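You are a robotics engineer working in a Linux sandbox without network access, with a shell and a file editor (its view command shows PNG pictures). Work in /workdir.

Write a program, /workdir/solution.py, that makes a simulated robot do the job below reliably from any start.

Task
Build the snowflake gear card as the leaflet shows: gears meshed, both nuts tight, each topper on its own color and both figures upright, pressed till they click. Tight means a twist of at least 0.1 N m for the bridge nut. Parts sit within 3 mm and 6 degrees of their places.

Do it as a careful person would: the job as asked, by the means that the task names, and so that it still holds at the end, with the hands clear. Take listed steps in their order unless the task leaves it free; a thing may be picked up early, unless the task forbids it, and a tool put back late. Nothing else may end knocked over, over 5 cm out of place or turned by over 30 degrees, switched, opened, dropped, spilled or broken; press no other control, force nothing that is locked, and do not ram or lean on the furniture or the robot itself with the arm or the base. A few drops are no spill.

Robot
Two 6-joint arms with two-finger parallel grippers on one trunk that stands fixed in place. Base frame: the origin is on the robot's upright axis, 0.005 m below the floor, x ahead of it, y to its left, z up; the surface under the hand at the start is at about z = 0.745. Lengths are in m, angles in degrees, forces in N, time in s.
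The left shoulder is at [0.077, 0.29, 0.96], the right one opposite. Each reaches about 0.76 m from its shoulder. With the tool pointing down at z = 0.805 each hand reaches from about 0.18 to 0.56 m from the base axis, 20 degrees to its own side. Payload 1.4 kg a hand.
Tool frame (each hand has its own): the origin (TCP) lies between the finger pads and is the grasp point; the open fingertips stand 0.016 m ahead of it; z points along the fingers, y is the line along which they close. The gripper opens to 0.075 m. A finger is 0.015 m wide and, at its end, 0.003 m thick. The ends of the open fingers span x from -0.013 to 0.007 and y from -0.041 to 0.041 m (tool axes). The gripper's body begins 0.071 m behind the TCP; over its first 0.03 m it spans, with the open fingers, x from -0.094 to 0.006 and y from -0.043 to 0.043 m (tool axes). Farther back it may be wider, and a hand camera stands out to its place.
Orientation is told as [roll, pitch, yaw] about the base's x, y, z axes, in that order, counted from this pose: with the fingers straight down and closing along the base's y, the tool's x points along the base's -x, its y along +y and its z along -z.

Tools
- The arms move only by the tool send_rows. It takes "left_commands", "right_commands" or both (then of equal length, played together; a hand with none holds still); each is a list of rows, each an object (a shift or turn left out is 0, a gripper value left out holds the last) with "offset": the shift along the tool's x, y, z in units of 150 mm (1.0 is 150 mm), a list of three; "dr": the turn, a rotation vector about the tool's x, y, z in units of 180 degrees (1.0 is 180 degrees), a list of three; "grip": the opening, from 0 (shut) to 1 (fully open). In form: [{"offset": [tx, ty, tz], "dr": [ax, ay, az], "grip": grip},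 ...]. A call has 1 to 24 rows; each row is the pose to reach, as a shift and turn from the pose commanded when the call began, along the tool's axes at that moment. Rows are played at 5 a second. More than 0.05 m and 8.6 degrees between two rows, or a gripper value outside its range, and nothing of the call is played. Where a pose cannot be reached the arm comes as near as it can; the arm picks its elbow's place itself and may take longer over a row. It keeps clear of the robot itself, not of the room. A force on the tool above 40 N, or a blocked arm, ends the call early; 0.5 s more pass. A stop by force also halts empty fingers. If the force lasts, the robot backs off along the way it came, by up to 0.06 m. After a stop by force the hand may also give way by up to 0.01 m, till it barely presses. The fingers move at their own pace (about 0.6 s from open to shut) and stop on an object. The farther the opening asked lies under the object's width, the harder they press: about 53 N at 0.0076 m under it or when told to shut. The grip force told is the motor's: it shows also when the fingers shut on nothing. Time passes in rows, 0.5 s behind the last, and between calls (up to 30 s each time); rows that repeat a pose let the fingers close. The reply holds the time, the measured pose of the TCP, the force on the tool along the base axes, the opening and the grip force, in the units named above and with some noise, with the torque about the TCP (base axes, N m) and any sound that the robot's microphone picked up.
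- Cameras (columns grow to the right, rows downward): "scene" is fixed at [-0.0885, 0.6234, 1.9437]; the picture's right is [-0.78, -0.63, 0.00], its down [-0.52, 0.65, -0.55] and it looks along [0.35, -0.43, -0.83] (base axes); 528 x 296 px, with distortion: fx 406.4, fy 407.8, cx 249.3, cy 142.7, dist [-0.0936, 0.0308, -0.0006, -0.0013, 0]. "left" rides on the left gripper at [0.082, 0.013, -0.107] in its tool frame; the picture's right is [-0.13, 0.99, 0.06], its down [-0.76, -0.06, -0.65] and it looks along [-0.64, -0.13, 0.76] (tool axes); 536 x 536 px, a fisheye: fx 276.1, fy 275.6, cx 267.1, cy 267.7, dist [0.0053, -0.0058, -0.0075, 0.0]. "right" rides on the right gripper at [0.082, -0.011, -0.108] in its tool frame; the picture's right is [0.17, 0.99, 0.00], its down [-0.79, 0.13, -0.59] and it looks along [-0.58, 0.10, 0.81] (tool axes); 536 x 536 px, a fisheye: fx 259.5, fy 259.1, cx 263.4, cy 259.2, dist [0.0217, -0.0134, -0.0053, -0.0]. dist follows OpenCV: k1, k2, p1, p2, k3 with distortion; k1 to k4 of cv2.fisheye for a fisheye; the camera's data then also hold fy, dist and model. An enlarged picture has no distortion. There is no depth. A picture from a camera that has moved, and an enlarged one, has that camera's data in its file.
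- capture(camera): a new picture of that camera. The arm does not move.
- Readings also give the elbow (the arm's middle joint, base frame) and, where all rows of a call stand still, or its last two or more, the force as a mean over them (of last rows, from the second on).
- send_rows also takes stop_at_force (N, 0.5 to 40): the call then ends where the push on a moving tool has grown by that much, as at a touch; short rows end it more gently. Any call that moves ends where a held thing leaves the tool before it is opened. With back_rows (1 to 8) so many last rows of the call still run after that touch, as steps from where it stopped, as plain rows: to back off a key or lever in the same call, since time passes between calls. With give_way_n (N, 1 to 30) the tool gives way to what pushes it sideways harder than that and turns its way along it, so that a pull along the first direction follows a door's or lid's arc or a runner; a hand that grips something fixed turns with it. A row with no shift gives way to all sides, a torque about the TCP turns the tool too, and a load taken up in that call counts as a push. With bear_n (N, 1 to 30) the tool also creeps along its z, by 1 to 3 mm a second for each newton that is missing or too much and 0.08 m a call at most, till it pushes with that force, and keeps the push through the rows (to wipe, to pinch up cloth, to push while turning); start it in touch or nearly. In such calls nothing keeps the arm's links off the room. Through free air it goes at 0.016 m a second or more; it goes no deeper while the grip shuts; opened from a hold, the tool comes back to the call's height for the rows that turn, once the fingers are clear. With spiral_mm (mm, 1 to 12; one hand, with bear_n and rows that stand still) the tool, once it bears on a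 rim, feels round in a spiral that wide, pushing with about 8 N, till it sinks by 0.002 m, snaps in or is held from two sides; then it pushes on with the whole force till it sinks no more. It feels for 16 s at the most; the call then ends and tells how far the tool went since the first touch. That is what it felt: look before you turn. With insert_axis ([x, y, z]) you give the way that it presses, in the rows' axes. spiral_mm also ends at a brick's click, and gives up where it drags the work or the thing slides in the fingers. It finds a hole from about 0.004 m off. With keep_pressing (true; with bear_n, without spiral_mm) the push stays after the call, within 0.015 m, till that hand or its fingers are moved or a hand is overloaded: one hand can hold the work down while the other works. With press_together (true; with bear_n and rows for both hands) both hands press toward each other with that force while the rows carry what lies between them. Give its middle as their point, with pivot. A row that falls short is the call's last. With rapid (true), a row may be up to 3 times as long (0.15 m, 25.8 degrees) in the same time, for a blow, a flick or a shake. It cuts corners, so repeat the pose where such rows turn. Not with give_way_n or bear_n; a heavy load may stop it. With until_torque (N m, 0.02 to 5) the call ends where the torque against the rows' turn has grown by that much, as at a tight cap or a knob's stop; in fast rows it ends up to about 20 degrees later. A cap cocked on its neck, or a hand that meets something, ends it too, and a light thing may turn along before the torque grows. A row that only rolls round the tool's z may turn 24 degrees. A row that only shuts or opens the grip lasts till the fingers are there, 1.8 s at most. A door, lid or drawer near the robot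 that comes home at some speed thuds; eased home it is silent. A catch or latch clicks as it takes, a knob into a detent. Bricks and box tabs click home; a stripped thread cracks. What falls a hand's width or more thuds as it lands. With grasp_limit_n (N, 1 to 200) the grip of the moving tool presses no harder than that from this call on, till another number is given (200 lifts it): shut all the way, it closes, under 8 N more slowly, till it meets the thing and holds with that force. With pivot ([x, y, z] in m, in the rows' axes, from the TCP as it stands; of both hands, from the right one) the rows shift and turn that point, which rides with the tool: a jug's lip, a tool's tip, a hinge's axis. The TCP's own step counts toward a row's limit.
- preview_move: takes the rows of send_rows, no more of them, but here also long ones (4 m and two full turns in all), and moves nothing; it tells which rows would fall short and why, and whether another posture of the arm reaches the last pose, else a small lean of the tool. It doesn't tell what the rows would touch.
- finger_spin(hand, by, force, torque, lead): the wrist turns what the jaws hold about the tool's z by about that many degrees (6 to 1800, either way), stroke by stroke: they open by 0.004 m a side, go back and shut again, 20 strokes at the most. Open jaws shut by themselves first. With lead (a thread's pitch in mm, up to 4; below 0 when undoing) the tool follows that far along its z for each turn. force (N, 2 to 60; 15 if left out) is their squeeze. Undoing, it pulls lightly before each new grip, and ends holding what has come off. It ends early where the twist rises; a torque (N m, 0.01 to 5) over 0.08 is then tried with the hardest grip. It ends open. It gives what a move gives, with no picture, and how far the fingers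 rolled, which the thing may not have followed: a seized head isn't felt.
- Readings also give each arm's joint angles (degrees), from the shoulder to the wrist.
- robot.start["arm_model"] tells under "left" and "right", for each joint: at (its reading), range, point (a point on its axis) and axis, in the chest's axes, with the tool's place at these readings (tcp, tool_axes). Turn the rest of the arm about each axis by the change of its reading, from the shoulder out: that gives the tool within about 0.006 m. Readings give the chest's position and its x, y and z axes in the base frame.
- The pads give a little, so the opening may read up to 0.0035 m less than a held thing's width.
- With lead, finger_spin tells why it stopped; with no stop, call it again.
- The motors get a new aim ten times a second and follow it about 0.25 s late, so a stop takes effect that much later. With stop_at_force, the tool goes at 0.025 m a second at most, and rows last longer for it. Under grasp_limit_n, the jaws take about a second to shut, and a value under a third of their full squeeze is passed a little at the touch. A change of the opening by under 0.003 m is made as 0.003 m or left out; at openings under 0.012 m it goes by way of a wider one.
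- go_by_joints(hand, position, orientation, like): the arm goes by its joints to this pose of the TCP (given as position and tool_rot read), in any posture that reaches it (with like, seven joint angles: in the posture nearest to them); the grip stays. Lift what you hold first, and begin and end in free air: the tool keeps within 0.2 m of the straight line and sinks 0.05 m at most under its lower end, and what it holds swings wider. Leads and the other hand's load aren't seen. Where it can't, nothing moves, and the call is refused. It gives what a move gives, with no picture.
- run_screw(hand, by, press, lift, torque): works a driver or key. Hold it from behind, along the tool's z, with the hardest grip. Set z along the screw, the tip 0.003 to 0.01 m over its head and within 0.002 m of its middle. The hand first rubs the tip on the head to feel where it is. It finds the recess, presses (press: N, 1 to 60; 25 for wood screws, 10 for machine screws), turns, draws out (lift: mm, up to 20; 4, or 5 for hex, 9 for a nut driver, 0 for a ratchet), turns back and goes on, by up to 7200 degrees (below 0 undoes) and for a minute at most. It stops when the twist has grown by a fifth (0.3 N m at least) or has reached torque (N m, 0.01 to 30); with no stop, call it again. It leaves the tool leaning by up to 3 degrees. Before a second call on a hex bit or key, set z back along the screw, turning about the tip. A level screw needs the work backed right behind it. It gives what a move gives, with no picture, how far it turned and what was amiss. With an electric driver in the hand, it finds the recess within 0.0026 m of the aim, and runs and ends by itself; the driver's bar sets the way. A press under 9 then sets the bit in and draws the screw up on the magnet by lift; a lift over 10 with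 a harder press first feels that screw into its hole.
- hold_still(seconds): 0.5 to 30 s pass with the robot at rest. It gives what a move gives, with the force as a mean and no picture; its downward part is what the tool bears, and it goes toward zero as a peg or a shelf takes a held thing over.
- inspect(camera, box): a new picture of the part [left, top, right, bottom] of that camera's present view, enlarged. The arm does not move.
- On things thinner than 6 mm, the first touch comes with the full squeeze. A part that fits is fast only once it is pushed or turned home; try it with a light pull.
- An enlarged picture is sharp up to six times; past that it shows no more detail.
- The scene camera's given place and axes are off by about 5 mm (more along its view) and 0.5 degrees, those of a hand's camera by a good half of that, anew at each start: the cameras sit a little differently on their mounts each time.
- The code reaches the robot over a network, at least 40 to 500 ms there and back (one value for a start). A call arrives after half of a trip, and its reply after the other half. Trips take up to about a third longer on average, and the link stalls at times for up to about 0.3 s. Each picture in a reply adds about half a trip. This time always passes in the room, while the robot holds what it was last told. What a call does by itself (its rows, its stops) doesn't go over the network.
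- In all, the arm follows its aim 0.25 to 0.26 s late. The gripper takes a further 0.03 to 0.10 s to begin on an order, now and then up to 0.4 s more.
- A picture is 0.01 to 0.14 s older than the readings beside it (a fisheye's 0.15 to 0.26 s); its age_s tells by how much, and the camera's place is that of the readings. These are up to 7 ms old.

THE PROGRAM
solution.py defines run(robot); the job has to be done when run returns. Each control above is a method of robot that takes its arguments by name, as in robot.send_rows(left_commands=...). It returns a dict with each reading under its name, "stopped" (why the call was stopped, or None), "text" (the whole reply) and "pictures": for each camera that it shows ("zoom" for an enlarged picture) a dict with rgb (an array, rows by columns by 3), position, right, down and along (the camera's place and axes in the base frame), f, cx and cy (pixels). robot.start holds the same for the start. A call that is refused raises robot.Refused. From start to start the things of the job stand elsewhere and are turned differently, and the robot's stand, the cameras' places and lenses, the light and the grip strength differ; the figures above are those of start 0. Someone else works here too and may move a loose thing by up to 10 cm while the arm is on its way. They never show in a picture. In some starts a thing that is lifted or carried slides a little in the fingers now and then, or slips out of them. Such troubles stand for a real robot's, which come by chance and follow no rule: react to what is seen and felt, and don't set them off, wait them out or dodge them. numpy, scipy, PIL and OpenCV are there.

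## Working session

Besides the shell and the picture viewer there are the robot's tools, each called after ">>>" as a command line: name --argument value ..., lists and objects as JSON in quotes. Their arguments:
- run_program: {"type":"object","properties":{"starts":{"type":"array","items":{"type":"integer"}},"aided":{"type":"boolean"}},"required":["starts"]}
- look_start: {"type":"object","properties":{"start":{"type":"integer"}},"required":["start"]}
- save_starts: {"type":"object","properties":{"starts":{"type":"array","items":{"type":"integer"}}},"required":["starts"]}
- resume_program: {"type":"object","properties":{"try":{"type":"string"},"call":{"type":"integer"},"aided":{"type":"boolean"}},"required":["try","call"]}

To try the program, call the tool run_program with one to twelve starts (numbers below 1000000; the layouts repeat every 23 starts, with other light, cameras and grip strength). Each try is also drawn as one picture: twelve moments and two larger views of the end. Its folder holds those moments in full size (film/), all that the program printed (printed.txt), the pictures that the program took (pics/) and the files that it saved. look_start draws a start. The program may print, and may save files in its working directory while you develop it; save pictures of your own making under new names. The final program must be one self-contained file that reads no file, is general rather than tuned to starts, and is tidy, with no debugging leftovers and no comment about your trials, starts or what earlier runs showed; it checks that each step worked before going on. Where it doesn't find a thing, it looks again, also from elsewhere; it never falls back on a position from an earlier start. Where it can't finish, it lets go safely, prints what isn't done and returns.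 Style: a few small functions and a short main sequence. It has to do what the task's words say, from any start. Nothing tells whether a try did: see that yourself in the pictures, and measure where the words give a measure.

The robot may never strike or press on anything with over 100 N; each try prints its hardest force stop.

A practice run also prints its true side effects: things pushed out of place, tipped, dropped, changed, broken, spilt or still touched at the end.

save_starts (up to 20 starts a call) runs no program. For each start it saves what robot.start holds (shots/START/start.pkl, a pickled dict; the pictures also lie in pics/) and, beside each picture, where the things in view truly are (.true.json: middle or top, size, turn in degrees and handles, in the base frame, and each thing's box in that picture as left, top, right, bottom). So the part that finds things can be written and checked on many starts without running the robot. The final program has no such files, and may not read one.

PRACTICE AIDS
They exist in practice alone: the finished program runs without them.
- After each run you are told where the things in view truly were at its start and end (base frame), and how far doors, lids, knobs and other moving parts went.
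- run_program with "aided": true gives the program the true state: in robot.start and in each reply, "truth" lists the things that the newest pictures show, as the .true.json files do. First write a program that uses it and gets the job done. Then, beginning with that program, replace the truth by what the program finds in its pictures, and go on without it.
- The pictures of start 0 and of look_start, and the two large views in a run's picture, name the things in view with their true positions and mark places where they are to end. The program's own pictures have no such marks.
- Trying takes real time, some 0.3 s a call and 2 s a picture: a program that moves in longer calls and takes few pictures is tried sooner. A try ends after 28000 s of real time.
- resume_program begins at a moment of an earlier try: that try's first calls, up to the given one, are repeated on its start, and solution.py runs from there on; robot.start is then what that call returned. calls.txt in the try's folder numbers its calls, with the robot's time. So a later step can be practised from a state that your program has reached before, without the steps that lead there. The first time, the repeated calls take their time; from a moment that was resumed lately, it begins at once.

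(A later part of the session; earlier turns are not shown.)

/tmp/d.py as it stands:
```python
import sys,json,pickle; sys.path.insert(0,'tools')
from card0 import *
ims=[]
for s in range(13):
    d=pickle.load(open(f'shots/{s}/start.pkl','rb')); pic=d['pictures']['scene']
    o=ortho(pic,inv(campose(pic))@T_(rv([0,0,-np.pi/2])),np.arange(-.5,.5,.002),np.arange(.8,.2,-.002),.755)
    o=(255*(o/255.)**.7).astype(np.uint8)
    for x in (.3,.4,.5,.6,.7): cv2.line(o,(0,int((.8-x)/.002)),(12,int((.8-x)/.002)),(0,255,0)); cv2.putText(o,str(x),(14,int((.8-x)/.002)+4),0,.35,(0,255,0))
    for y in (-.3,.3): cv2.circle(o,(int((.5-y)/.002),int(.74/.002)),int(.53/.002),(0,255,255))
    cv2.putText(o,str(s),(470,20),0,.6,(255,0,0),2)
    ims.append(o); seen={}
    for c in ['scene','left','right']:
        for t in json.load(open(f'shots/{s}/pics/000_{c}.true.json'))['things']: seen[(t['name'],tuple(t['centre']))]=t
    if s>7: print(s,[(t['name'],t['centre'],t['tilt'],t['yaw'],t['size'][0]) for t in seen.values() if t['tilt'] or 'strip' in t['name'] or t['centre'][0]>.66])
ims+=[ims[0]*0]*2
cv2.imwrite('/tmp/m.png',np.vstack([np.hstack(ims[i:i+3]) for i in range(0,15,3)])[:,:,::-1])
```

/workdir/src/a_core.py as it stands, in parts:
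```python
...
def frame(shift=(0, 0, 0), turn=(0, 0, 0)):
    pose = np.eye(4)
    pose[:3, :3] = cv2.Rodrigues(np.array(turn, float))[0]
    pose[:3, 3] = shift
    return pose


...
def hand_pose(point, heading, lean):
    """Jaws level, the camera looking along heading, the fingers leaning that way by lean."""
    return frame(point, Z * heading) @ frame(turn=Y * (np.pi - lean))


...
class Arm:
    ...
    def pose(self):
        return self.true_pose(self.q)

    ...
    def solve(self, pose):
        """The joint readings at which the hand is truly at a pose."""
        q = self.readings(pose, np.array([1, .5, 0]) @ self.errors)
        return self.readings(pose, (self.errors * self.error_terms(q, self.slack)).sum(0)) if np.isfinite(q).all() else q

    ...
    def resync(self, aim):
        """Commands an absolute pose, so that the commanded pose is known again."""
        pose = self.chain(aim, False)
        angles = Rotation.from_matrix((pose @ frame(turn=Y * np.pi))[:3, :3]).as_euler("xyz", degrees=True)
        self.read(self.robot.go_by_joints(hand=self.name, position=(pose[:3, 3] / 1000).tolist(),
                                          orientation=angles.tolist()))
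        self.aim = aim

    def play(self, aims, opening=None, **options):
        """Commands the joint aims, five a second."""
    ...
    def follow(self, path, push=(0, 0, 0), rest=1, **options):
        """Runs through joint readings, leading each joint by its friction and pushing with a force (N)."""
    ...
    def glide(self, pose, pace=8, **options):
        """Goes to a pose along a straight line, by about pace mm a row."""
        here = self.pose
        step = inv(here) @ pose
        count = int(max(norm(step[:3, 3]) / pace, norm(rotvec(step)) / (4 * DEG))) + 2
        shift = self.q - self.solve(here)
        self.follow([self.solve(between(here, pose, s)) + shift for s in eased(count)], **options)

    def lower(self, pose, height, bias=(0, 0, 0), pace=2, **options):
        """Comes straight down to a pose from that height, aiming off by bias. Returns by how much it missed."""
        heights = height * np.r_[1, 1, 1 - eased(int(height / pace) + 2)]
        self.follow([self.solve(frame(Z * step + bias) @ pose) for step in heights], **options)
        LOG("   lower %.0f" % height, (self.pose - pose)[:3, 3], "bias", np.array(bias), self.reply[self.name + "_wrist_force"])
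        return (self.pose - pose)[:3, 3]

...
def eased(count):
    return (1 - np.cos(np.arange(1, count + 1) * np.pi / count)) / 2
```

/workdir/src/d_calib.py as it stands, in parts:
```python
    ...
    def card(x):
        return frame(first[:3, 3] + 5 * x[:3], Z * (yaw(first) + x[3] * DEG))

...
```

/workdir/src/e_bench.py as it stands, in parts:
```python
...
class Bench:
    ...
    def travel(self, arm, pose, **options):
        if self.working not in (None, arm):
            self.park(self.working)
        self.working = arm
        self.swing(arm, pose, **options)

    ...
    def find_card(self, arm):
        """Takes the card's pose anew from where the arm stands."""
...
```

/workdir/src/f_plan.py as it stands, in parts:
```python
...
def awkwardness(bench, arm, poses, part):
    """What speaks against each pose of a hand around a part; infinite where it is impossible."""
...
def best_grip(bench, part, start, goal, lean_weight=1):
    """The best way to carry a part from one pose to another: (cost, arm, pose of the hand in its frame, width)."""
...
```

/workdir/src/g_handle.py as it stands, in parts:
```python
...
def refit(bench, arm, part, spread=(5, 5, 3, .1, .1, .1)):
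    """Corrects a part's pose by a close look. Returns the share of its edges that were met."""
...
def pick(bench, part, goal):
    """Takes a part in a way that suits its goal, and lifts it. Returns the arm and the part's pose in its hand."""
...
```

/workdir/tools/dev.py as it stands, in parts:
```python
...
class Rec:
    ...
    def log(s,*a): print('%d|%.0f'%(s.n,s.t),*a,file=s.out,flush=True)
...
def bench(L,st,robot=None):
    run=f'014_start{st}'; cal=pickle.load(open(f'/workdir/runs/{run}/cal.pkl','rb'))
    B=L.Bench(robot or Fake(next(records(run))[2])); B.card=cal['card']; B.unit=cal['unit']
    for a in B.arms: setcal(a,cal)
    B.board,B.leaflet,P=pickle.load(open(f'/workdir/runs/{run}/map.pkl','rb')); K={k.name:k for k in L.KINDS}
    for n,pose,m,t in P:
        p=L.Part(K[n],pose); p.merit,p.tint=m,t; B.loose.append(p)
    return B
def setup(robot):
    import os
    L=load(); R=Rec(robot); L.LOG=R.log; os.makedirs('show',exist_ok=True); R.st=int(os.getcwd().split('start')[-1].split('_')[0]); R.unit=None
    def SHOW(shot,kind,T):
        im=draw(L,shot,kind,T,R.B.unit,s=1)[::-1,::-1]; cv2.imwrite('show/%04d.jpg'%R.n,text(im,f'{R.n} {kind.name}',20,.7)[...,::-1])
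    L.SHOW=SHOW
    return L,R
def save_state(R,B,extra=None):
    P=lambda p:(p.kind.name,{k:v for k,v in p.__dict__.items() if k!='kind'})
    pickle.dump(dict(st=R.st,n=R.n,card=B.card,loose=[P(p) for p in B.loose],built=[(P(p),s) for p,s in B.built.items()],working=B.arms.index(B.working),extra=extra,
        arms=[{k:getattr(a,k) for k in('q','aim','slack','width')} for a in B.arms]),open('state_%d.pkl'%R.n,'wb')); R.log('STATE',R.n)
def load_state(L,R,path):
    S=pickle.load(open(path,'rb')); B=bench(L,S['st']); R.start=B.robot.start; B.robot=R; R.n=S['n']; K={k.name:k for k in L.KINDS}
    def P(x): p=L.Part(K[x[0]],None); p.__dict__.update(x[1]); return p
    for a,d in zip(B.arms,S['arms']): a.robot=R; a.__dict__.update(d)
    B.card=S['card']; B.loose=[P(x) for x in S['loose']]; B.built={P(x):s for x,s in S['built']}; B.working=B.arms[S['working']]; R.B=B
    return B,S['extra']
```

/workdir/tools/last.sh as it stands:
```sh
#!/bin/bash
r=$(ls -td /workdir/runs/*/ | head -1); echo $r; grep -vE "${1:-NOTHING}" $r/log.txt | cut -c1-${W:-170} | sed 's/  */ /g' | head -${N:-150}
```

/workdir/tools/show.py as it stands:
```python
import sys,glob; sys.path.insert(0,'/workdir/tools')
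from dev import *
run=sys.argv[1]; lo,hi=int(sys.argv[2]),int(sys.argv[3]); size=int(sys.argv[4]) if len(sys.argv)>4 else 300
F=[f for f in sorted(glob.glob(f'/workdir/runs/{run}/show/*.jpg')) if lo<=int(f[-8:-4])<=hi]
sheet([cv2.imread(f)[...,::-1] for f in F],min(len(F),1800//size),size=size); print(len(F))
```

View /workdir/runs/019_start12/film.png

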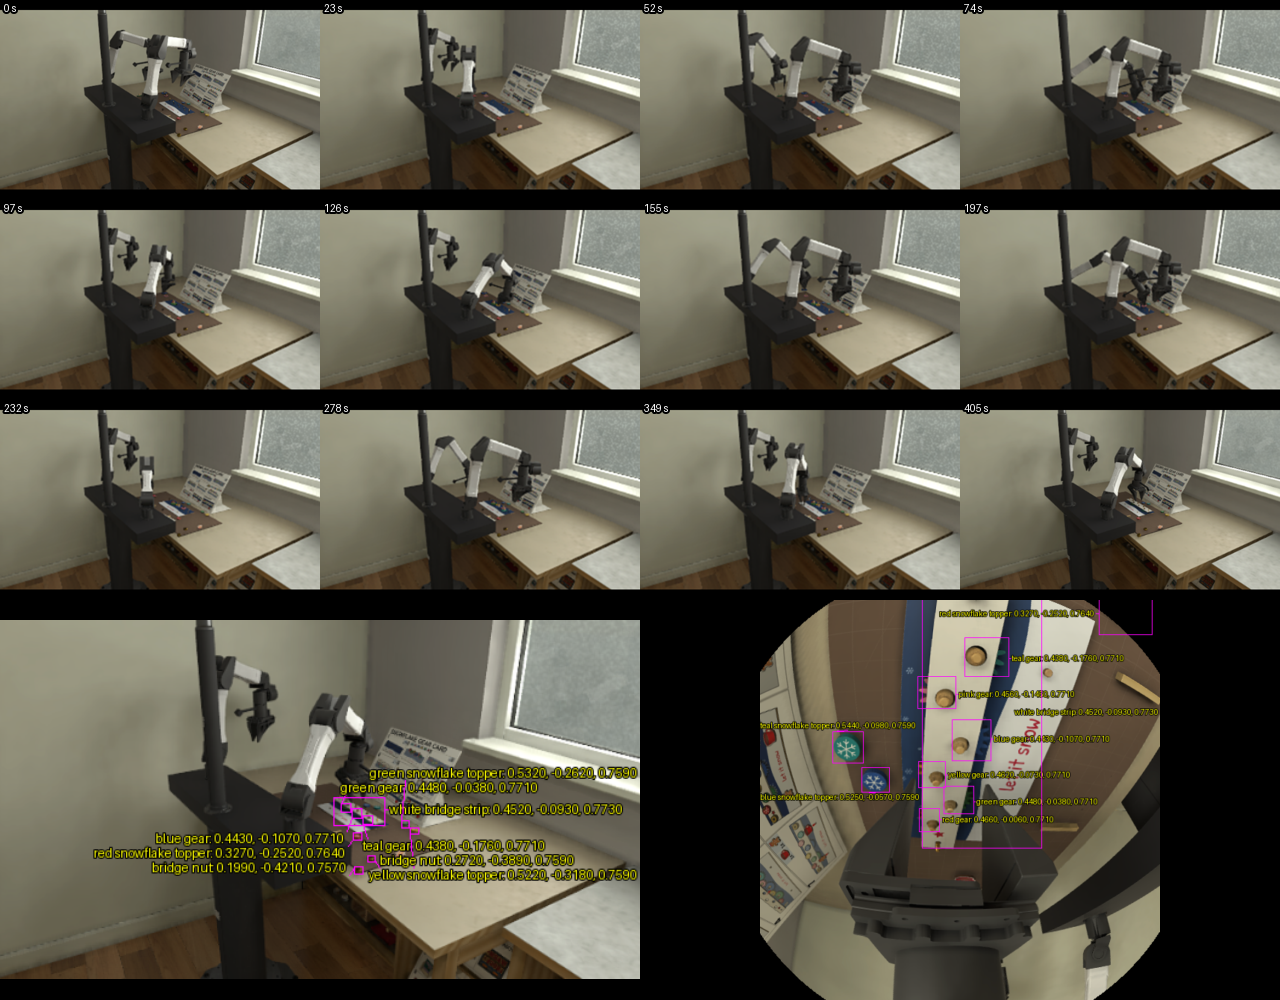

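```bash
cd /workdir && tail -5 runs/019_start12/calls.txt | cut -c1-200; ls runs/019_start12/state*; rm -rf runs/019_start12/pics; cat > solution.py <<'E'
import sys; sys.path.insert(0,'/workdir/tools')
from dev import *
def run(robot):
    L,R=setup(robot); D=L.DEG; inv=np.linalg.inv; Z=L.Z; frame=L.frame
    B,_=load_state(L,R,'/workdir/runs/019_start12/state_221.pkl'); u=B.unit
    try:
        seat=frame(np.array([*L.STUDS[1],12.4])*u)
        p=min([p for p in B.loose if p.kind is L.NUT],key=lambda p:L.best_grip(B,p,p.pose,B.card@seat)[0])
        a,held=L.pick(B,p,B.card@seat)
        H=np.arange(-180,180,10)
        c=L.awkwardness(B,a,B.card@seat@np.array([frame(turn=Z*h*D) for h in H])@inv(held),p); R.log(dict(zip(H.tolist(),c.round(1).tolist())))
        mid=H[c.argmin()]*D
        P=lambda ang,z: B.card@seat@frame(Z*z,Z*(mid+ang))@inv(held)
        B.travel(a,P(45*D,35))
        def look(name):
            B.find_card(a); p.pose=a.pose@held; L.refit(B,a,p,(2,2,2,.03,.03,1e-4))
            R.log(name,(inv(B.card)@p.pose-seat)[:3,3],[t for t in a.reply.get('truth',[]) if 'nut' in t['name']])
            return inv(a.pose)@p.pose
        held=look('far'); a.glide(P(45*D,18),5); held=look('near')
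        m=a.lower(P(45*D,6),12); held=look('down')
        save_state(R,B,dict(held=held,mid=mid,i=B.loose.index(p)))
        z=6+m[2]
        for k in range(12):
            a.follow([a.solve(P((45-90*s)*D,z)) for s in L.eased(18)],push=-3*Z)
            z=(inv(B.card@seat)@a.pose@held)[2,3]
            R.log('stroke',k,(inv(B.card@seat)@a.pose@held)[:3,3],a.reply[a.name+'_wrist_force'],a.reply[a.name+'_torque'],a.width)
            held=look('  seen'); z=(inv(B.card@seat)@a.pose@held)[2,3]
            a.play([a.aim],a.width+9)
            a.follow([a.solve(P((-45+90*s)*D,z)) for s in L.eased(18)])
            a.play([a.aim],0)
        save_state(R,B,dict(held=held,mid=mid,i=B.loose.index(p)))
    except Exception: R.log(traceback.format_exc())
E
```

```text
217 399.9 s capture
218 401.4 s send_rows
219 401.7 s capture
220 402.2 s capture
221 404.9 s send_rows
runs/019_start12/state_121.pkl
runs/019_start12/state_147.pkl
runs/019_start12/state_174.pkl
runs/019_start12/state_198.pkl
runs/019_start12/state_221.pkl
runs/019_start12/state_25.pkl
runs/019_start12/state_50.pkl
runs/019_start12/state_75.pkl
runs/019_start12/state_98.pkl
```

>>> resume_program --try "019_start12" --call 221 --aided true

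```text
start 12: the program ran to its end; ended at 417 s after 4 calls; force stops 0; side effects: none; picture: runs/020_start12/film.png
truly, at the start (base frame, m): red gear middle [0.304, 0.059, 0.765], turned -157.0 degrees; green gear middle [0.326, 0.273, 0.764], turned -24.0 degrees; yellow gear middle [0.236, 0.202, 0.763], turned -141.0 degrees; blue gear middle [0.534, 0.209, 0.765], turned 113.0 degrees; pink gear middle [0.509, 0.147, 0.765], turned -130.0 degrees; teal gear middle [0.356, 0.194, 0.765], turned -130.0 degrees; steel spacer middle [0.399, 0.247, 0.759], turned 81.0 degrees; steel spacer middle [0.325, -0.073, 0.759], turned 178.0 degrees; white bridge strip middle [0.258, -0.144, 0.763], turned -90.0 degrees; red snowflake topper middle [0.327, -0.252, 0.764], turned -32.0 degrees; green snowflake topper middle [0.532, -0.262, 0.759], turned 132.0 degrees; yellow snowflake topper middle [0.522, -0.317, 0.759], turned -114.0 degrees; blue snowflake topper middle [0.525, -0.057, 0.759], turned -155.0 degrees; pink snowflake topper middle [0.198, -0.363, 0.753], turned -104.0 degrees; teal snowflake topper middle [0.544, -0.098, 0.759], turned -72.0 degrees; bridge nut middle [0.272, -0.389, 0.759], turned 85.0 degrees
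truly, at the end (base frame, m): red gear middle [0.466, -0.006, 0.771], turned 167.0 degrees; green gear middle [0.448, -0.038, 0.771], turned -115.0 degrees; yellow gear middle [0.462, -0.073, 0.771], turned -171.0 degrees; blue gear middle [0.443, -0.107, 0.771], turned 66.0 degrees; pink gear middle [0.456, -0.145, 0.771], turned -150.0 degrees; teal gear middle [0.438, -0.176, 0.771], turned -167.0 degrees; steel spacer middle [0.462, 0.034, 0.765], turned 58.0 degrees; steel spacer middle [0.442, -0.217, 0.765], turned 130.0 degrees; white bridge strip middle [0.452, -0.093, 0.773], turned -94.0 degrees; red snowflake topper middle [0.327, -0.252, 0.764], turned -32.0 degrees; green snowflake topper middle [0.532, -0.262, 0.759], turned 132.0 degrees; yellow snowflake topper middle [0.522, -0.318, 0.759], turned -114.0 degrees; blue snowflake topper middle [0.525, -0.057, 0.759], turned -155.0 degrees; pink snowflake topper middle [0.198, -0.363, 0.753], turned -104.0 degrees; teal snowflake topper middle [0.544, -0.098, 0.759], turned -72.0 degrees; bridge nut middle [0.272, -0.389, 0.759], turned 85.0 degrees
```

```bash
cd /workdir && W=400 tools/last.sh 'refit'
```

```text
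/workdir/runs/020_start12/
224|413 refind [(0.21, 36)]
224|413 PICK nut inf left lean -30
225|417 Traceback (most recent call last):
 File "solution.py", line 9, in run
 a,held=L.pick(B,p,B.card@seat)
 ~~~~~~^^^^^^^^^^^^^^^^^
 File "/tmp/lib_4560.py", line 1009, in pick
 bench.travel(arm, raised(pose, above + 12), opening=opening + 20)
 ~~~~~~~~~~~~^^^^^^^^^^^^^^^^^^^^^^^^^^^^^^^^^^^^^^^^^^^^^^^^^^^^^
 File "/tmp/lib_4560.py", line 821, in travel
 self.swing(arm, pose, **options)
 ~~~~~~~~~~^^^^^^^^^^^^^^^^^^^^^^
 File "/tmp/lib_4560.py", line 812, in swing
 arm.swing(pose, dodge if self.card is not None else np.array, **options)
 ~~~~~~~~~^^^^^^^^^^^^^^^^^^^^^^^^^^^^^^^^^^^^^^^^^^^^^^^^^^^^^^^^^^^^^^^
 File "/tmp/lib_4560.py", line 213, in swing
 raise Trouble("out of reach")
lib.Trouble: out of reach
```

```bash
cd /workdir && sed -i 's/key=lambda p:L.best_grip(B,p,p.pose,B.card@seat)\[0\])/key=lambda p:-p.pose[0,3])/' solution.py
```

```text
(no output)
```

>>> resume_program --try "019_start12" --call 221 --aided true

```text
start 12: the program ran to its end; ended at 488 s after 40 calls; force stops 0; side effects: gear nut0 is still touched; picture: runs/021_start12/film.png
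truly, at the start (base frame, m): red gear middle [0.304, 0.059, 0.765], turned -157.0 degrees; green gear middle [0.326, 0.273, 0.764], turned -24.0 degrees; yellow gear middle [0.236, 0.202, 0.763], turned -141.0 degrees; blue gear middle [0.534, 0.209, 0.765], turned 113.0 degrees; pink gear middle [0.509, 0.147, 0.765], turned -130.0 degrees; teal gear middle [0.356, 0.194, 0.765], turned -130.0 degrees; steel spacer middle [0.399, 0.247, 0.759], turned 81.0 degrees; steel spacer middle [0.325, -0.073, 0.759], turned 178.0 degrees; white bridge strip middle [0.258, -0.144, 0.763], turned -90.0 degrees; red snowflake topper middle [0.327, -0.252, 0.764], turned -32.0 degrees; green snowflake topper middle [0.532, -0.262, 0.759], turned 132.0 degrees; yellow snowflake topper middle [0.522, -0.317, 0.759], turned -114.0 degrees; blue snowflake topper middle [0.525, -0.057, 0.759], turned -155.0 degrees; pink snowflake topper middle [0.198, -0.363, 0.753], turned -104.0 degrees; teal snowflake topper middle [0.544, -0.098, 0.759], turned -72.0 degrees; bridge nut middle [0.272, -0.389, 0.759], turned 85.0 degrees
truly, at the end (base frame, m): red gear middle [0.478, -0.022, 0.771], turned 179.0 degrees; green gear middle [0.467, -0.056, 0.771], turned -104.0 degrees; yellow gear middle [0.487, -0.088, 0.771], turned -158.0 degrees; blue gear middle [0.476, -0.125, 0.771], turned 77.0 degrees; pink gear middle [0.496, -0.16, 0.771], turned -138.0 degrees; teal gear middle [0.485, -0.194, 0.771], turned -154.0 degrees; steel spacer middle [0.466, 0.015, 0.765], turned 70.0 degrees; white bridge strip middle [0.482, -0.11, 0.773], turned -82.0 degrees; red snowflake topper middle [0.327, -0.252, 0.764], turned -32.0 degrees; green snowflake topper middle [0.532, -0.262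, 0.759], turned 132.0 degrees; yellow snowflake topper middle [0.522, -0.318, 0.759], turned -114.0 degrees; blue snowflake topper middle [0.53, -0.057, 0.759], turned -154.0 degrees; teal snowflake topper middle [0.544, -0.098, 0.759], turned -72.0 degrees; bridge nut middle [0.434, -0.222, 0.771], turned -135.0 degrees; bridge nut middle [0.198, -0.421, 0.756], turned 61.0 degrees; gingerbread figure middle [0.361, -0.422, 0.758], turned 124.0 degrees
```

```bash
cd /workdir && W=400 tools/last.sh 'refit'
```

```text
/workdir/runs/021_start12/
224|416 refind [(0.22, 1), (0.22, 1), (0.23, 1)]
224|416 PICK nut 2.3 right lean 10
228|424 lower 17 [-1.21 0.65 -0.96] bias [0 0 0] [-0.2, -0.8, 3.7]
229|425 gripped 22.2 of 23.8 [-0.27 0.53 -0.87]
231|427 held vs plan [-1.63 0.46 -0.75] [-0.85 0.3 0.24]
231|427 {-180: 2.9, -170: 2.9, -160: 3.0, -150: 3.0, -140: 3.1, -130: 3.1, -120: 3.2, -110: 3.2, -100: 3.3, -90: 3.4, -80: 3.4, -70: 3.6, -60: 6.0, -50: inf, -40: inf, -30: inf, -20: inf, -10: inf, 0: inf, 10: inf, 20: inf, 30: inf, 40: inf, 50: inf, 60: inf, 70: inf, 80: 4.2, 90: 4.0, 100: 3.9, 110: 3.8, 120: 3.7, 130: 3.6, 140: 3.4, 150: 3.4, 160: 2.8, 170: 2.8}
234|436 card 0.90 [ 0.36 0.29 -1.03] tilt 0.1
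235|436 far [ 0.74 -3.08 33.94] [{'name': 'bridge nut', 'centre': [0.439, -0.219, 0.815], 'size': [0.024, 0.024, 0.012], 'yaw': -164.0, 'tilt': 1, 'foot_top_z': [0.809, 0.821]}, {'name': 'bridge nut', 'centre': [0.199, -0.421, 0.757], 'size': [0.024, 0.024, 0.012], 'yaw': 61.0, 'tilt': 36, 'foot_top_z': [0.742, 0.771]}]
237|439 card 0.91 [-0.49 -0.03 0.01] tilt 0.0
238|439 near [ 0.77 -0.66 16.78] [{'name': 'bridge nut', 'centre': [0.441, -0.219, 0.798], 'size': [0.024, 0.024, 0.012], 'yaw': -164.0, 'tilt': 1, 'foot_top_z': [0.792, 0.804]}, {'name': 'bridge nut', 'centre': [0.199, -0.421, 0.757], 'size': [0.024, 0.024, 0.012], 'yaw': 61.0, 'tilt': 36, 'foot_top_z': [0.742, 0.771]}]
239|443 lower 12 [-1.22 0.45 5.06] bias [0 0 0] [-1.1, -0.5, 4.7]
240|443 card 0.90 [ 0.28 0.2 -0.22] tilt 0.1
241|443 down [-0.54 -1.56 11.36] [{'name': 'bridge nut', 'centre': [0.44, -0.218, 0.793], 'size': [0.024, 0.024, 0.012], 'yaw': -163.0, 'tilt': 1, 'foot_top_z': [0.787, 0.799]}, {'name': 'bridge nut', 'centre': [0.199, -0.421, 0.756], 'size': [0.024, 0.024, 0.012], 'yaw': 61.0, 'tilt': 36, 'foot_top_z': [0.742, 0.771]}]
241|443 STATE 241
242|448 stroke 0 [-2.27 2.03 11.62] [4.7, 0.7, 3.3] [0.02, -0.01, 0.09] 22.0
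243|448 card 0.89 [ 0.37 -0.54 -0.73] tilt 0.3
244|448 seen [-2.46 2.63 11.48] [{'name': 'bridge nut', 'centre': [0.444, -0.214, 0.793], 'size': [0.024, 0.024, 0.012], 'yaw': 107.0, 'tilt': 1, 'foot_top_z': [0.787, 0.799]}, {'name': 'bridge nut', 'centre': [0.198, -0.421, 0.756], 'size': [0.024, 0.024, 0.012], 'yaw': 61.0, 'tilt': 36, 'foot_top_z': [0.742, 0.771]}]
248|461 stroke 1 [-7.99 5.01 12.99] [2.2, 0.7, 1.6] [0.11, -0.06, 0.07] 11.2
249|461 card 0.95 [ 5.26 2. -0.19] tilt 0.4
250|461 seen [-11.25 0.42 12.13] [{'name': 'bridge nut', 'centre': [0.451, -0.212, 0.786], 'size': [0.024, 0.024, 0.012], 'yaw': 117.0, 'tilt': 80, 'foot_top_z': [0.769, 0.804]}, {'name': 'bridge nut', 'centre': [0.198, -0.421, 0.756], 'size': [0.024, 0.024, 0.012], 'yaw': 61.0, 'tilt': 36, 'foot_top_z': [0.742, 0.771]}]
254|474 stroke 2 [-6.37 -1.32 12.43] [3.0, 0.7, 2.0] [0.05, -0.03, 0.05] 11.4
255|474 card 0.94 [ 4.14 1.49 -0.18] tilt 0.3
256|474 seen [-10.56 -3.15 11.21] [{'name': 'bridge nut', 'centre': [0.446, -0.214, 0.786], 'size': [0.024, 0.024, 0.012], 'yaw': 95.0, 'tilt': 79, 'foot_top_z': [0.771, 0.802]}, {'name': 'bridge nut', 'centre': [0.198, -0.421, 0.756], 'size': [0.024, 0.024, 0.012], 'yaw': 61.0, 'tilt': 36, 'foot_top_z': [0.742, 0.771]}]
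260|487 stroke 3 [-0.15 -7.58 2.92] [-4.6, -1.5, 0.8] [0.03, -0.03, 0.08] 7.8
261|487 card 0.11 [-4.58 -0.43 1.12] tilt 0.6
261|487 card 0.06 [-2.46 -1.78 -3.08] tilt 0.6
261|487 Traceback (most recent call last):
 File "solution.py", line 27, in run
 held=look(' seen'); z=(inv(B.card@seat)@a.pose@held)[2,3]
 File "solution.py", line 16, in look
 ~~~~~~~~~~~^^^
 File "/tmp/lib_4619.py", line 848, in find_card
 raise Trouble("the card is not to be seen")
lib.Trouble: the card is not to be seen
```

```bash
cd /workdir && python3 tools/show.py 021_start12 235 260 450; ls runs/021_start12/pics | tr '\n' ' '
```

```text
6
262_zoom.json 262_zoom.png 264_zoom.json 264_zoom.png 270_zoom.json 270_zoom.png 273_right.json 273_right.png 274_zoom.json 274_zoom.png 276_right.json 276_right.png 277_zoom.json 277_zoom.png 279_right.json 279_right.png 280_zoom.json 280_zoom.png 283_right.json 283_right.png 284_zoom.json 284_zoom.png 289_right.json 289_right.png 290_zoom.json 290_zoom.png 296_right.json 296_right.png 297_zoom.json 297_zoom.png 302_right.json 302_right.png 
```

View /tmp/m.png

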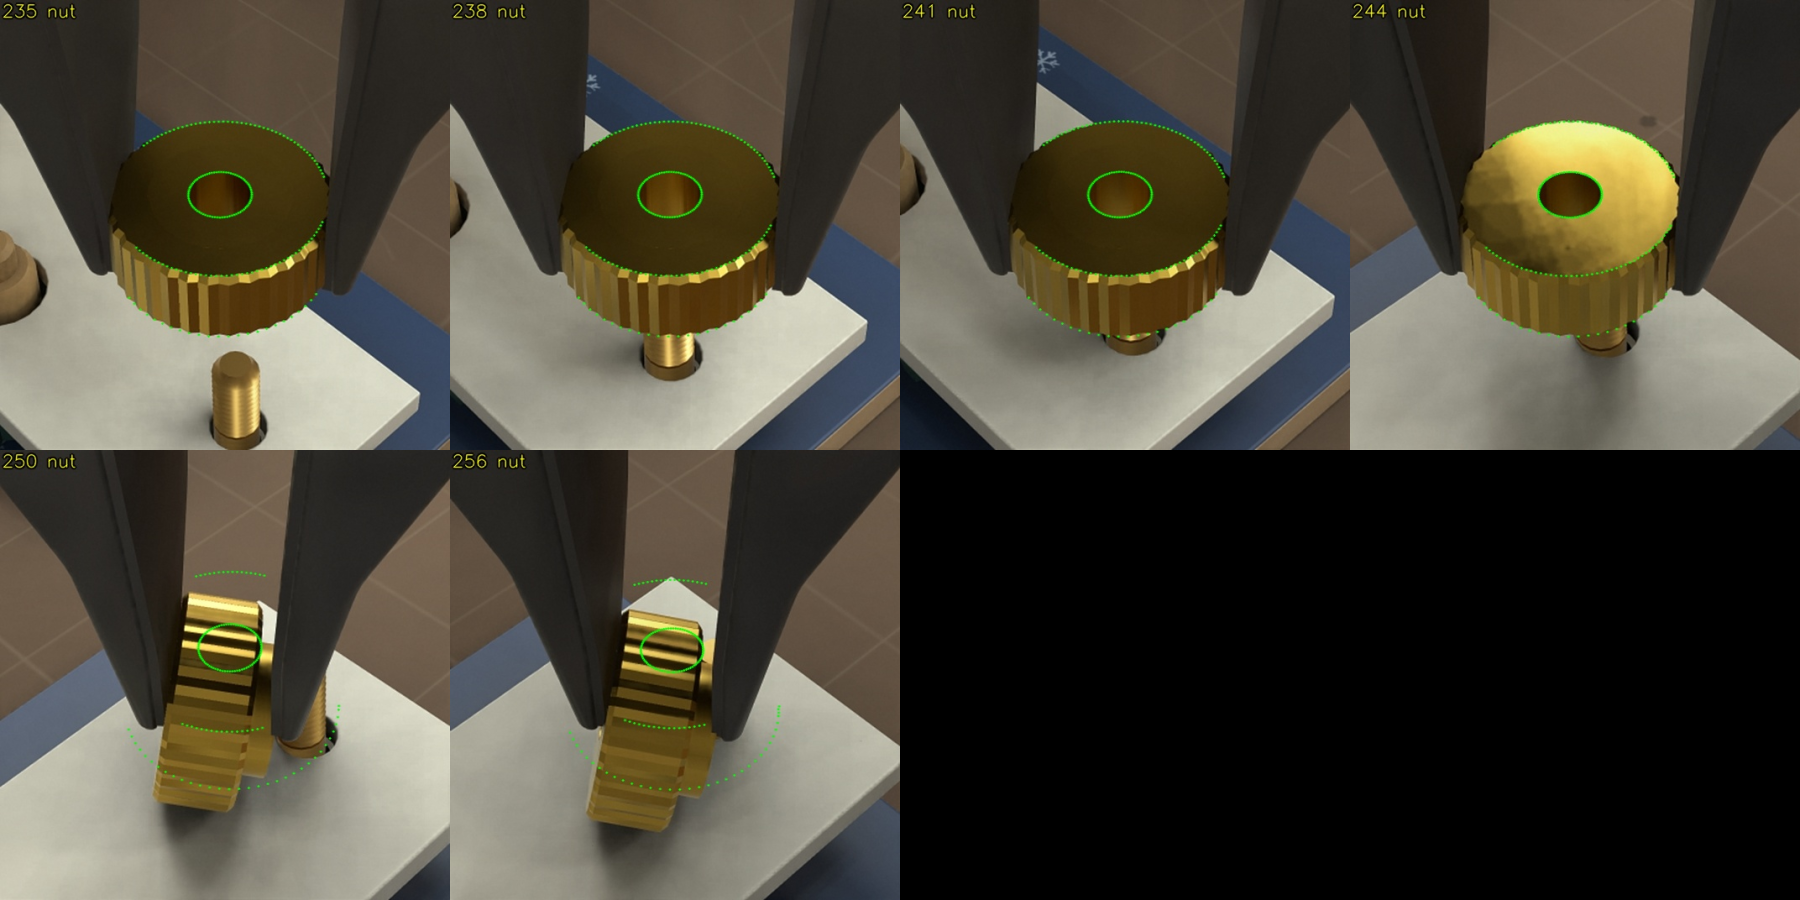

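```bash
cd /workdir && rm -rf runs/02[01]_start12/pics; cat > solution.py <<'E'
import sys; sys.path.insert(0,'/workdir/tools')
from dev import *
def run(robot):
    L,R=setup(robot); D=L.DEG; inv=np.linalg.inv; Z=L.Z; frame=L.frame
    B=R.B=bench(L,R.st,R); u=B.unit
    for a in B.arms: a.resync(a.solve(L.hand_pose((300,420*a.side,960),25*D*a.side,0)))
    a=B.arms[1]; rng=np.random.default_rng(1); out=[]
    try:
      for head,lean,pt in((10,15,(440,-200,830)),(70,30,(500,-100,830))):
        P=L.hand_pose(pt,head*D,lean*D); B.travel(a,P)
        for name,hold,amps in(('h1',1,np.linspace(3,.6,22)),('h2',2,np.linspace(2,.7,11)),('h2long',2,np.linspace(1.8,.7,23)),('h1long',1,np.linspace(2.5,.7,46))):
            E=[]
            for k in range(6):
                T=frame(rng.uniform(-2,2,3))@P; q=a.solve(T)
                a.play([q-L.SAG+A*(-1)**n*L.FRICTION for n,A in enumerate(amps) for _ in range(hold)]+[q-L.SAG])
                E.append(np.r_[(a.q-q)/D,(a.pose-T)[:3,3]])
            E=np.array(E); R.log(name,'mean',E.mean(0),'sd',E.std(0))
      q=a.q.copy()
      for s in np.r_[np.arange(0,3,.15),np.arange(3,-3,-.15)]:
          a.play([q+s*L.FRICTION]); R.log('ramp %.2f'%s,(a.q-q)/L.FRICTION)
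    except Exception: R.log(traceback.format_exc())
E
```

```text
(no output)
```

>>> run_program --starts '[12]'

```text
start 12: the program ran to its end; ended at 558 s after 166 calls; force stops 0; side effects: none; picture: runs/022_start12/film.png
truly, at the start (base frame, m): red gear middle [0.304, 0.059, 0.765], turned -157.0 degrees; green gear middle [0.326, 0.273, 0.764], turned -24.0 degrees; yellow gear middle [0.236, 0.202, 0.763], turned -141.0 degrees; blue gear middle [0.534, 0.209, 0.765], turned 113.0 degrees; pink gear middle [0.509, 0.147, 0.765], turned -130.0 degrees; teal gear middle [0.356, 0.194, 0.765], turned -130.0 degrees; steel spacer middle [0.399, 0.247, 0.759], turned 81.0 degrees; steel spacer middle [0.325, -0.073, 0.759], turned 178.0 degrees; white bridge strip middle [0.258, -0.144, 0.763], turned -90.0 degrees; red snowflake topper middle [0.327, -0.252, 0.764], turned -32.0 degrees; green snowflake topper middle [0.532, -0.262, 0.759], turned 132.0 degrees; yellow snowflake topper middle [0.522, -0.317, 0.759], turned -114.0 degrees; blue snowflake topper middle [0.525, -0.057, 0.759], turned -155.0 degrees; pink snowflake topper middle [0.198, -0.363, 0.753], turned -104.0 degrees; teal snowflake topper middle [0.544, -0.098, 0.759], turned -72.0 degrees; bridge nut middle [0.272, -0.389, 0.759], turned 85.0 degrees
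truly, at the end (base frame, m): red gear middle [0.304, 0.059, 0.765], turned -157.0 degrees; green gear middle [0.326, 0.273, 0.764], turned -24.0 degrees; yellow gear middle [0.236, 0.202, 0.763], turned -141.0 degrees; blue gear middle [0.534, 0.209, 0.765], turned 113.0 degrees; pink gear middle [0.509, 0.147, 0.765], turned -130.0 degrees; teal gear middle [0.356, 0.194, 0.765], turned -130.0 degrees; steel spacer middle [0.399, 0.247, 0.759], turned 81.0 degrees; steel spacer middle [0.325, -0.073, 0.759], turned 178.0 degrees; white bridge strip middle [0.258, -0.144, 0.763], turned -90.0 degrees; red snowflake topper middle [0.327, -0.252, 0.764], turned -32.0 degrees; green snowflake topper middle [0.532, -0.262, 0.759], turned 132.0 degrees; yellow snowflake topper middle [0.522, -0.317, 0.759], turned -114.0 degrees; blue snowflake topper middle [0.525, -0.057, 0.759], turned -155.0 degrees; pink snowflake topper middle [0.198, -0.363, 0.753], turned -104.0 degrees; teal snowflake topper middle [0.544, -0.098, 0.759], turned -72.0 degrees; bridge nut middle [0.272, -0.389, 0.759], turned 85.0 degrees
```

```bash
cd /workdir && W=400 tools/last.sh 'refit'
```

```text
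/workdir/runs/022_start12/
15|55 h1 mean [ 0.02 -0.07 -0.08 -0.14 -0.04 -0.07 1.11 0.71 0.78] sd [0.08 0.09 0.09 0.12 0.14 0.09 0.87 1.35 0.42]
21|88 h2 mean [ 0.07 0.01 -0.02 0.04 0.01 -0.05 -0.14 0.39 0.1 ] sd [0.07 0.06 0.08 0.11 0.04 0.02 0.72 0.55 0.68]
33|155 h2long mean [-0.01 -0.04 0.12 0.02 0.04 0.03 -0.71 -0.18 -0.25] sd [0.09 0.05 0.1 0.15 0.03 0.08 0.48 0.97 0.26]
51|241 h1long mean [-0.03 -0.06 0.02 -0.11 0.03 -0.02 0.52 0.12 0.37] sd [0.08 0.09 0.07 0.17 0.05 0.04 0.78 1.14 0.81]
64|295 h1 mean [ 0.01 -0.02 0.1 -0.01 -0.02 0.02 -0.6 0.07 -0.37] sd [0.11 0.08 0.14 0.18 0.1 0.09 1.09 0.7 0.83]
76|335 h2 mean [ 0.04 0.15 0.15 -0.03 -0.02 0.1 -1.12 -0.06 -1.91] sd [0.08 0.14 0.13 0.1 0.08 0.08 1.05 0.35 1.07]
88|402 h2long mean [ 0.04 0.04 0.04 0.02 -0.05 -0.03 -0.4 -0.13 -0.53] sd [0.07 0.1 0.15 0.09 0.06 0.05 0.89 1.05 1.08]
106|495 h1long mean [ 0.07 -0.01 0.07 -0.2 -0.04 -0.04 0.19 0.61 -0.12] sd [0.08 0.03 0.15 0.2 0.07 0.04 0.44 0.6 0.6 ]
107|496 ramp 0.00 [ 0.38 -0. 0.07 -0.07 0.01 0.02]
108|497 ramp 0.15 [ 0.45 -0.04 0.15 -0.3 -0.23 -0.11]
109|498 ramp 0.30 [0.26 0.09 0.58 0.05 0.19 0.23]
110|499 ramp 0.45 [0.37 0.07 0.58 0.06 0.16 0.14]
111|500 ramp 0.60 [ 0.68 -0.03 0.83 0.96 -0.07 0.33]
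112|501 ramp 0.75 [ 0.55 0. 0.73 1.05 -0.03 0.44]
113|502 ramp 0.90 [ 0.63 0.03 0.81 0.35 -0.18 0.43]
114|504 ramp 1.05 [0.47 0.13 0.81 0.53 0.69 0.7 ]
115|504 ramp 1.20 [0.39 0.4 0.93 1.38 0.69 0.6 ]
116|506 ramp 1.35 [0.71 0.42 0.98 1.19 0.61 0.34]
117|507 ramp 1.50 [0.71 0.34 2.09 0.41 0.63 0.51]
118|508 ramp 1.65 [0.85 0.47 1.95 0.56 0.91 0.26]
119|509 ramp 1.80 [1.33 0.9 1.99 1.12 0.88 0.55]
120|510 ramp 1.95 [1.53 0.96 1.88 1.25 1.04 0.48]
121|511 ramp 2.10 [1.4 1.32 2.43 1.82 1.1 0.54]
122|512 ramp 2.25 [1.56 1.31 2.41 1.83 1.06 0.41]
123|513 ramp 2.40 [2.08 1.34 2.45 1.76 1.11 1.18]
124|514 ramp 2.55 [2.22 1.45 2.27 2.02 1.41 0.92]
125|515 ramp 2.70 [2.27 1.76 2.12 2.68 1.36 1.05]
126|516 ramp 2.85 [2.66 1.8 2.25 2.41 1.36 1.06]
127|517 ramp 3.00 [2.57 2.31 2.33 3.31 1.49 1.93]
128|518 ramp 2.85 [2.35 2.33 2.45 2.64 1.8 2.18]
129|519 ramp 2.70 [2.29 2.33 2.38 2.73 1.82 2.23]
130|520 ramp 2.55 [2.31 2.28 2.42 2.79 1.81 2.22]
131|521 ramp 2.40 [2.46 2.24 2.39 1.42 1.51 1.53]
132|522 ramp 2.25 [2.33 2.28 2.3 1.46 1.54 1.64]
133|524 ramp 2.10 [2.28 2.36 2.01 2.11 1.57 1.84]
134|524 ramp 1.95 [2.07 2.25 2.28 1.72 1.72 1.6 ]
135|526 ramp 1.80 [1.88 2.23 2.39 1.9 1.57 1.83]
136|527 ramp 1.65 [2.06 2.24 1.69 1.13 1.53 1.91]
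137|528 ramp 1.50 [1.8 2.21 1.74 1.11 1.49 1.79]
138|529 ramp 1.35 [1.43 2.25 2.03 0.83 1.7 1.86]
139|530 ramp 1.20 [2.24 2.23 1.88 0.02 1.46 0.89]
140|531 ramp 1.05 [1.55 2.15 2.01 0.44 1.45 0.97]
141|532 ramp 0.90 [1.62 2.13 1.8 0.73 1.43 0.91]
142|533 ramp 0.75 [1.58 2.05 1.73 0.91 1.34 0.63]
143|534 ramp 0.60 [1.43 1.7 1.59 0.43 1.1 0.17]
144|535 ramp 0.45 [1.31 1.72 1.59 0.42 1.13 0.26]
145|536 ramp 0.30 [ 1.14 1.54 1.51 -0.22 1.21 0.21]
146|537 ramp 0.15 [1.2 1.61 1.31 0.11 1. 0.25]
147|538 ramp 0.00 [ 1.23 0.91 1.2 -0.93 0.64 0.23]
148|539 ramp -0.15 [ 1.08 0.88 1.27 -0.93 0.67 0.34]
149|540 ramp -0.30 [ 0.99 0.91 0.81 -0.59 0.49 0.33]
150|541 ramp -0.45 [ 1.03 0.91 0.45 -0.34 0.26 0.22]
151|542 ramp -0.60 [ 0.69 0.77 -0.33 0.07 0.61 0.36]
152|543 ramp -0.75 [ 0.57 0.73 -0.37 0.05 0.01 -0.69]
153|544 ramp -0.90 [ 0.25 0.54 -0.59 0. 0.05 -0.79]
154|545 ramp -1.05 [ 0.23 0.04 -0.45 -1.34 -0.67 -0.62]
155|546 ramp -1.20 [ 0.25 0.03 -0.35 -1.43 -0.67 -0.64]
156|547 ramp -1.35 [-0.07 -0.07 -0.25 -1.58 -0.51 -0.8 ]
157|548 ramp -1.50 [-0.01 -0.01 -0.97 -0.93 -0.62 -0.62]
158|549 ramp -1.65 [-0.6 -0.45 -1.29 -1.83 -0.51 -1.45]
159|550 ramp -1.80 [-0.56 -0.68 -1.26 -1.9 -0.65 -1.44]
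160|552 ramp -1.95 [-0.91 -0.67 -1.21 -1.97 -0.66 -1.47]
161|552 ramp -2.10 [-0.98 -0.69 -1.32 -1.78 -0.64 -1.42]
162|554 ramp -2.25 [-0.91 -0.79 -1.71 -1.7 -2.23 -1.95]
163|554 ramp -2.40 [-0.93 -1.09 -1.5 -2.04 -2.16 -1.99]
164|556 ramp -2.55 [-1.18 -1.06 -1.48 -2.17 -2.21 -2.1 ]
165|556 ramp -2.70 [-1.54 -1.13 -2.03 -2.17 -2.25 -1.96]
166|558 ramp -2.85 [-1.53 -1.17 -2.68 -1.59 -2.15 -1.85]
```

```bash
cd /workdir && rm -rf runs/022_start12; cat > solution.py <<'E'
import sys; sys.path.insert(0,'/workdir/tools')
from dev import *
def run(robot):
    L,R=setup(robot); D=L.DEG; inv=np.linalg.inv; Z=L.Z; frame=L.frame
    B,x=load_state(L,R,'/workdir/runs/021_start12/state_241.pkl'); u=B.unit; held=x['held']; mid=x['mid']; p=B.loose[x['i']]; a=B.working
    try:
        seat=frame(np.array([*L.STUDS[1],12.4])*u)
        P=lambda ang,z: B.card@seat@frame(Z*z,Z*(mid+ang))@inv(held)
        def look(name):
            B.find_card(a); p.pose=a.pose@held; s=L.refit(B,a,p,(2,2,2,.03,.03,1e-4)); off=(inv(B.card)@p.pose-seat)[:3,3]
            R.log(name,off,[{k:v for k,v in t.items() if k not in('name','size','box')} for t in a.reply.get('truth',[]) if 'nut' in t['name'] and t['centre'][0]>.3])
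            assert s>.5
            return inv(a.pose)@p.pose,off
        bias=np.zeros(3)
        for k in range(10):
            m=a.lower(P(90*D,8),8,bias,pace=1); held,off=look('down'); bias-=m*(.5,.5,0)
            if np.hypot(*off[:2])<.45: break
        save_state(R,B,dict(held=held,mid=mid,i=B.loose.index(p)))
        z=off[2]
        for k in range(14):
            a.follow([a.solve(P((90-120*s)*D,z)) for s in L.eased(23)],push=-3*Z)
            R.log('stroke',k,(inv(B.card@seat)@a.pose@held)[:3,3],a.reply[a.name+'_wrist_force'],a.reply[a.name+'_torque'],a.width)
            held,off=look('  seen'); z=off[2]
            if np.hypot(*off[:2])>1.2 or a.reply[a.name+'_torque'][2]>.2: break
            a.play([a.aim],a.width+9)
            a.follow([a.solve(P((-30+120*s)*D,z)) for s in L.eased(23)])
            a.play([a.aim],0)
            save_state(R,B,dict(held=held,mid=mid,i=B.loose.index(p)))
    except Exception: R.log(traceback.format_exc())
E
```

```text
(no output)
```

>>> resume_program --try "021_start12" --call 241 --aided true

```text
start 12: the program ran to its end; ended at 467 s after 13 calls; force stops 0; side effects: gear nut0 is still touched; picture: runs/023_start12/film.png
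truly, at the start (base frame, m): red gear middle [0.304, 0.059, 0.765], turned -157.0 degrees; green gear middle [0.326, 0.273, 0.764], turned -24.0 degrees; yellow gear middle [0.236, 0.202, 0.763], turned -141.0 degrees; blue gear middle [0.534, 0.209, 0.765], turned 113.0 degrees; pink gear middle [0.509, 0.147, 0.765], turned -130.0 degrees; teal gear middle [0.356, 0.194, 0.765], turned -130.0 degrees; steel spacer middle [0.399, 0.247, 0.759], turned 81.0 degrees; steel spacer middle [0.325, -0.073, 0.759], turned 178.0 degrees; white bridge strip middle [0.258, -0.144, 0.763], turned -90.0 degrees; red snowflake topper middle [0.327, -0.252, 0.764], turned -32.0 degrees; green snowflake topper middle [0.532, -0.262, 0.759], turned 132.0 degrees; yellow snowflake topper middle [0.522, -0.317, 0.759], turned -114.0 degrees; blue snowflake topper middle [0.525, -0.057, 0.759], turned -155.0 degrees; pink snowflake topper middle [0.198, -0.363, 0.753], turned -104.0 degrees; teal snowflake topper middle [0.544, -0.098, 0.759], turned -72.0 degrees; bridge nut middle [0.272, -0.389, 0.759], turned 85.0 degrees
truly, at the end (base frame, m): red gear middle [0.466, -0.006, 0.771], turned 166.0 degrees; green gear middle [0.447, -0.038, 0.771], turned -116.0 degrees; yellow gear middle [0.46, -0.073, 0.771], turned -172.0 degrees; blue gear middle [0.441, -0.107, 0.771], turned 65.0 degrees; pink gear middle [0.453, -0.145, 0.771], turned -150.0 degrees; teal gear middle [0.434, -0.176, 0.771], turned -168.0 degrees; steel spacer middle [0.462, 0.034, 0.765], turned 57.0 degrees; white bridge strip middle [0.45, -0.093, 0.773], turned -95.0 degrees; red snowflake topper middle [0.327, -0.252, 0.764], turned -32.0 degrees; green snowflake topper middle [0.532, -0.262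, 0.759], turned 132.0 degrees; yellow snowflake topper middle [0.522, -0.318, 0.759], turned -114.0 degrees; blue snowflake topper middle [0.525, -0.057, 0.759], turned -155.0 degrees; teal snowflake topper middle [0.544, -0.098, 0.759], turned -72.0 degrees; bridge nut middle [0.439, -0.217, 0.787], turned 123.0 degrees; bridge nut middle [0.198, -0.421, 0.756], turned 61.0 degrees; gingerbread figure middle [0.361, -0.422, 0.758], turned 124.0 degrees
```

```bash
cd /workdir && W=400 tools/last.sh 'refit'
```

```text
/workdir/runs/023_start12/
242|448 lower 8 [-0.88 0.22 3.26] bias [0. 0. 0.] [1.7, -0.1, 4.6]
243|448 card 0.99 [ 0.34 0.01 -0.12] tilt 0.1
244|448 down [-0.51 -0.64 10.98] [{'centre': [0.442, -0.218, 0.793], 'yaw': -118.0, 'tilt': 1, 'foot_top_z': [0.787, 0.799]}]
245|453 lower 8 [-0.74 -0.02 3.2 ] bias [ 0.44 -0.11 0. ] [-0.7, -1.1, 4.0]
246|453 card 0.99 [0.11 0.17 0.1 ] tilt 0.2
247|453 down [ 0.23 -0.76 11.1 ] [{'centre': [0.442, -0.219, 0.793], 'yaw': -119.0, 'tilt': 1, 'foot_top_z': [0.787, 0.799]}]
248|457 lower 8 [0.05 0.23 3.04] bias [ 0.81 -0.1 0. ] [0.6, 0.4, 4.7]
249|457 card 0.99 [-0.15 0.02 0.13] tilt 0.1
250|457 down [-0.08 0.02 11.1 ] [{'centre': [0.443, -0.219, 0.793], 'yaw': -119.0, 'tilt': 1, 'foot_top_z': [0.787, 0.799]}]
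250|457 STATE 250
252|466 stroke 0 [ 0.34 -3.01 6.54] [5.0, 2.2, -0.4] [0.07, 0.01, 0.04] 22.0
253|466 card 0.89 [-0.2 -2.07 0.08] tilt 0.2
254|466 seen [0.31 1.59 5.83] [{'centre': [0.439, -0.217, 0.787], 'yaw': 123.0, 'tilt': 0, 'foot_top_z': [0.781, 0.793]}]
```

```bash
cd /workdir && cat > solution.py <<'E'
import sys; sys.path.insert(0,'/workdir/tools')
from dev import *
def run(robot):
    L,R=setup(robot); D=L.DEG; inv=np.linalg.inv; Z=L.Z; frame=L.frame
    B,x=load_state(L,R,'/workdir/runs/023_start12/state_250.pkl'); u=B.unit; held=x['held']; mid=x['mid']; p=B.loose[x['i']]; a=B.working
    try:
        seat=frame(np.array([*L.STUDS[1],12.4])*u)
        P=lambda ang,z: B.card@seat@frame(Z*z,Z*(mid+ang))@inv(held)
        def look(name):
            B.find_card(a); p.pose=a.pose@held; s=L.refit(B,a,p,(2,2,2,.03,.03,1e-4)); off=(inv(B.card)@p.pose-seat)[:3,3]
            R.log(name,off,'card yaw %.1f'%(L.yaw(B.card)/D),[{k:v for k,v in t.items() if k not in('name','size','box')} for t in a.reply.get('truth',[]) if 'nut' in t['name'] and t['centre'][0]>.3])
            assert s>.5
            ray=(inv(B.card)@(p.pose-a.pose@a.mount))[:3,3]; d=-ray*(off[:2]@ray[:2])/(ray[:2]@ray[:2])
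            return inv(a.pose)@frame(B.card[:3,:3]@d)@p.pose,off+d
        z=11.1
        for k in range(24):
            a.follow([a.solve(P((90-120*s)*D,z)) for s in L.eased(23)],push=-3*Z)
            R.log('stroke',k,(inv(B.card@seat)@a.pose@held)[:3,3],a.reply[a.name+'_wrist_force'],a.reply[a.name+'_torque'],a.width)
            held,off=look('  seen'); z=off[2]
            if z>9 or abs(a.reply[a.name+'_torque'][2])>.2: break
            a.follow([a.solve(P(-30*D,z))]*2); a.play([a.aim],a.width+9)
            a.follow([a.solve(P((-30+120*s)*D,z)) for s in L.eased(23)])
            a.play([a.aim],0)
            save_state(R,B,dict(held=held,mid=mid,z=z,i=B.loose.index(p)))
    except Exception: R.log(traceback.format_exc())
E
```

```text
(no output)
```

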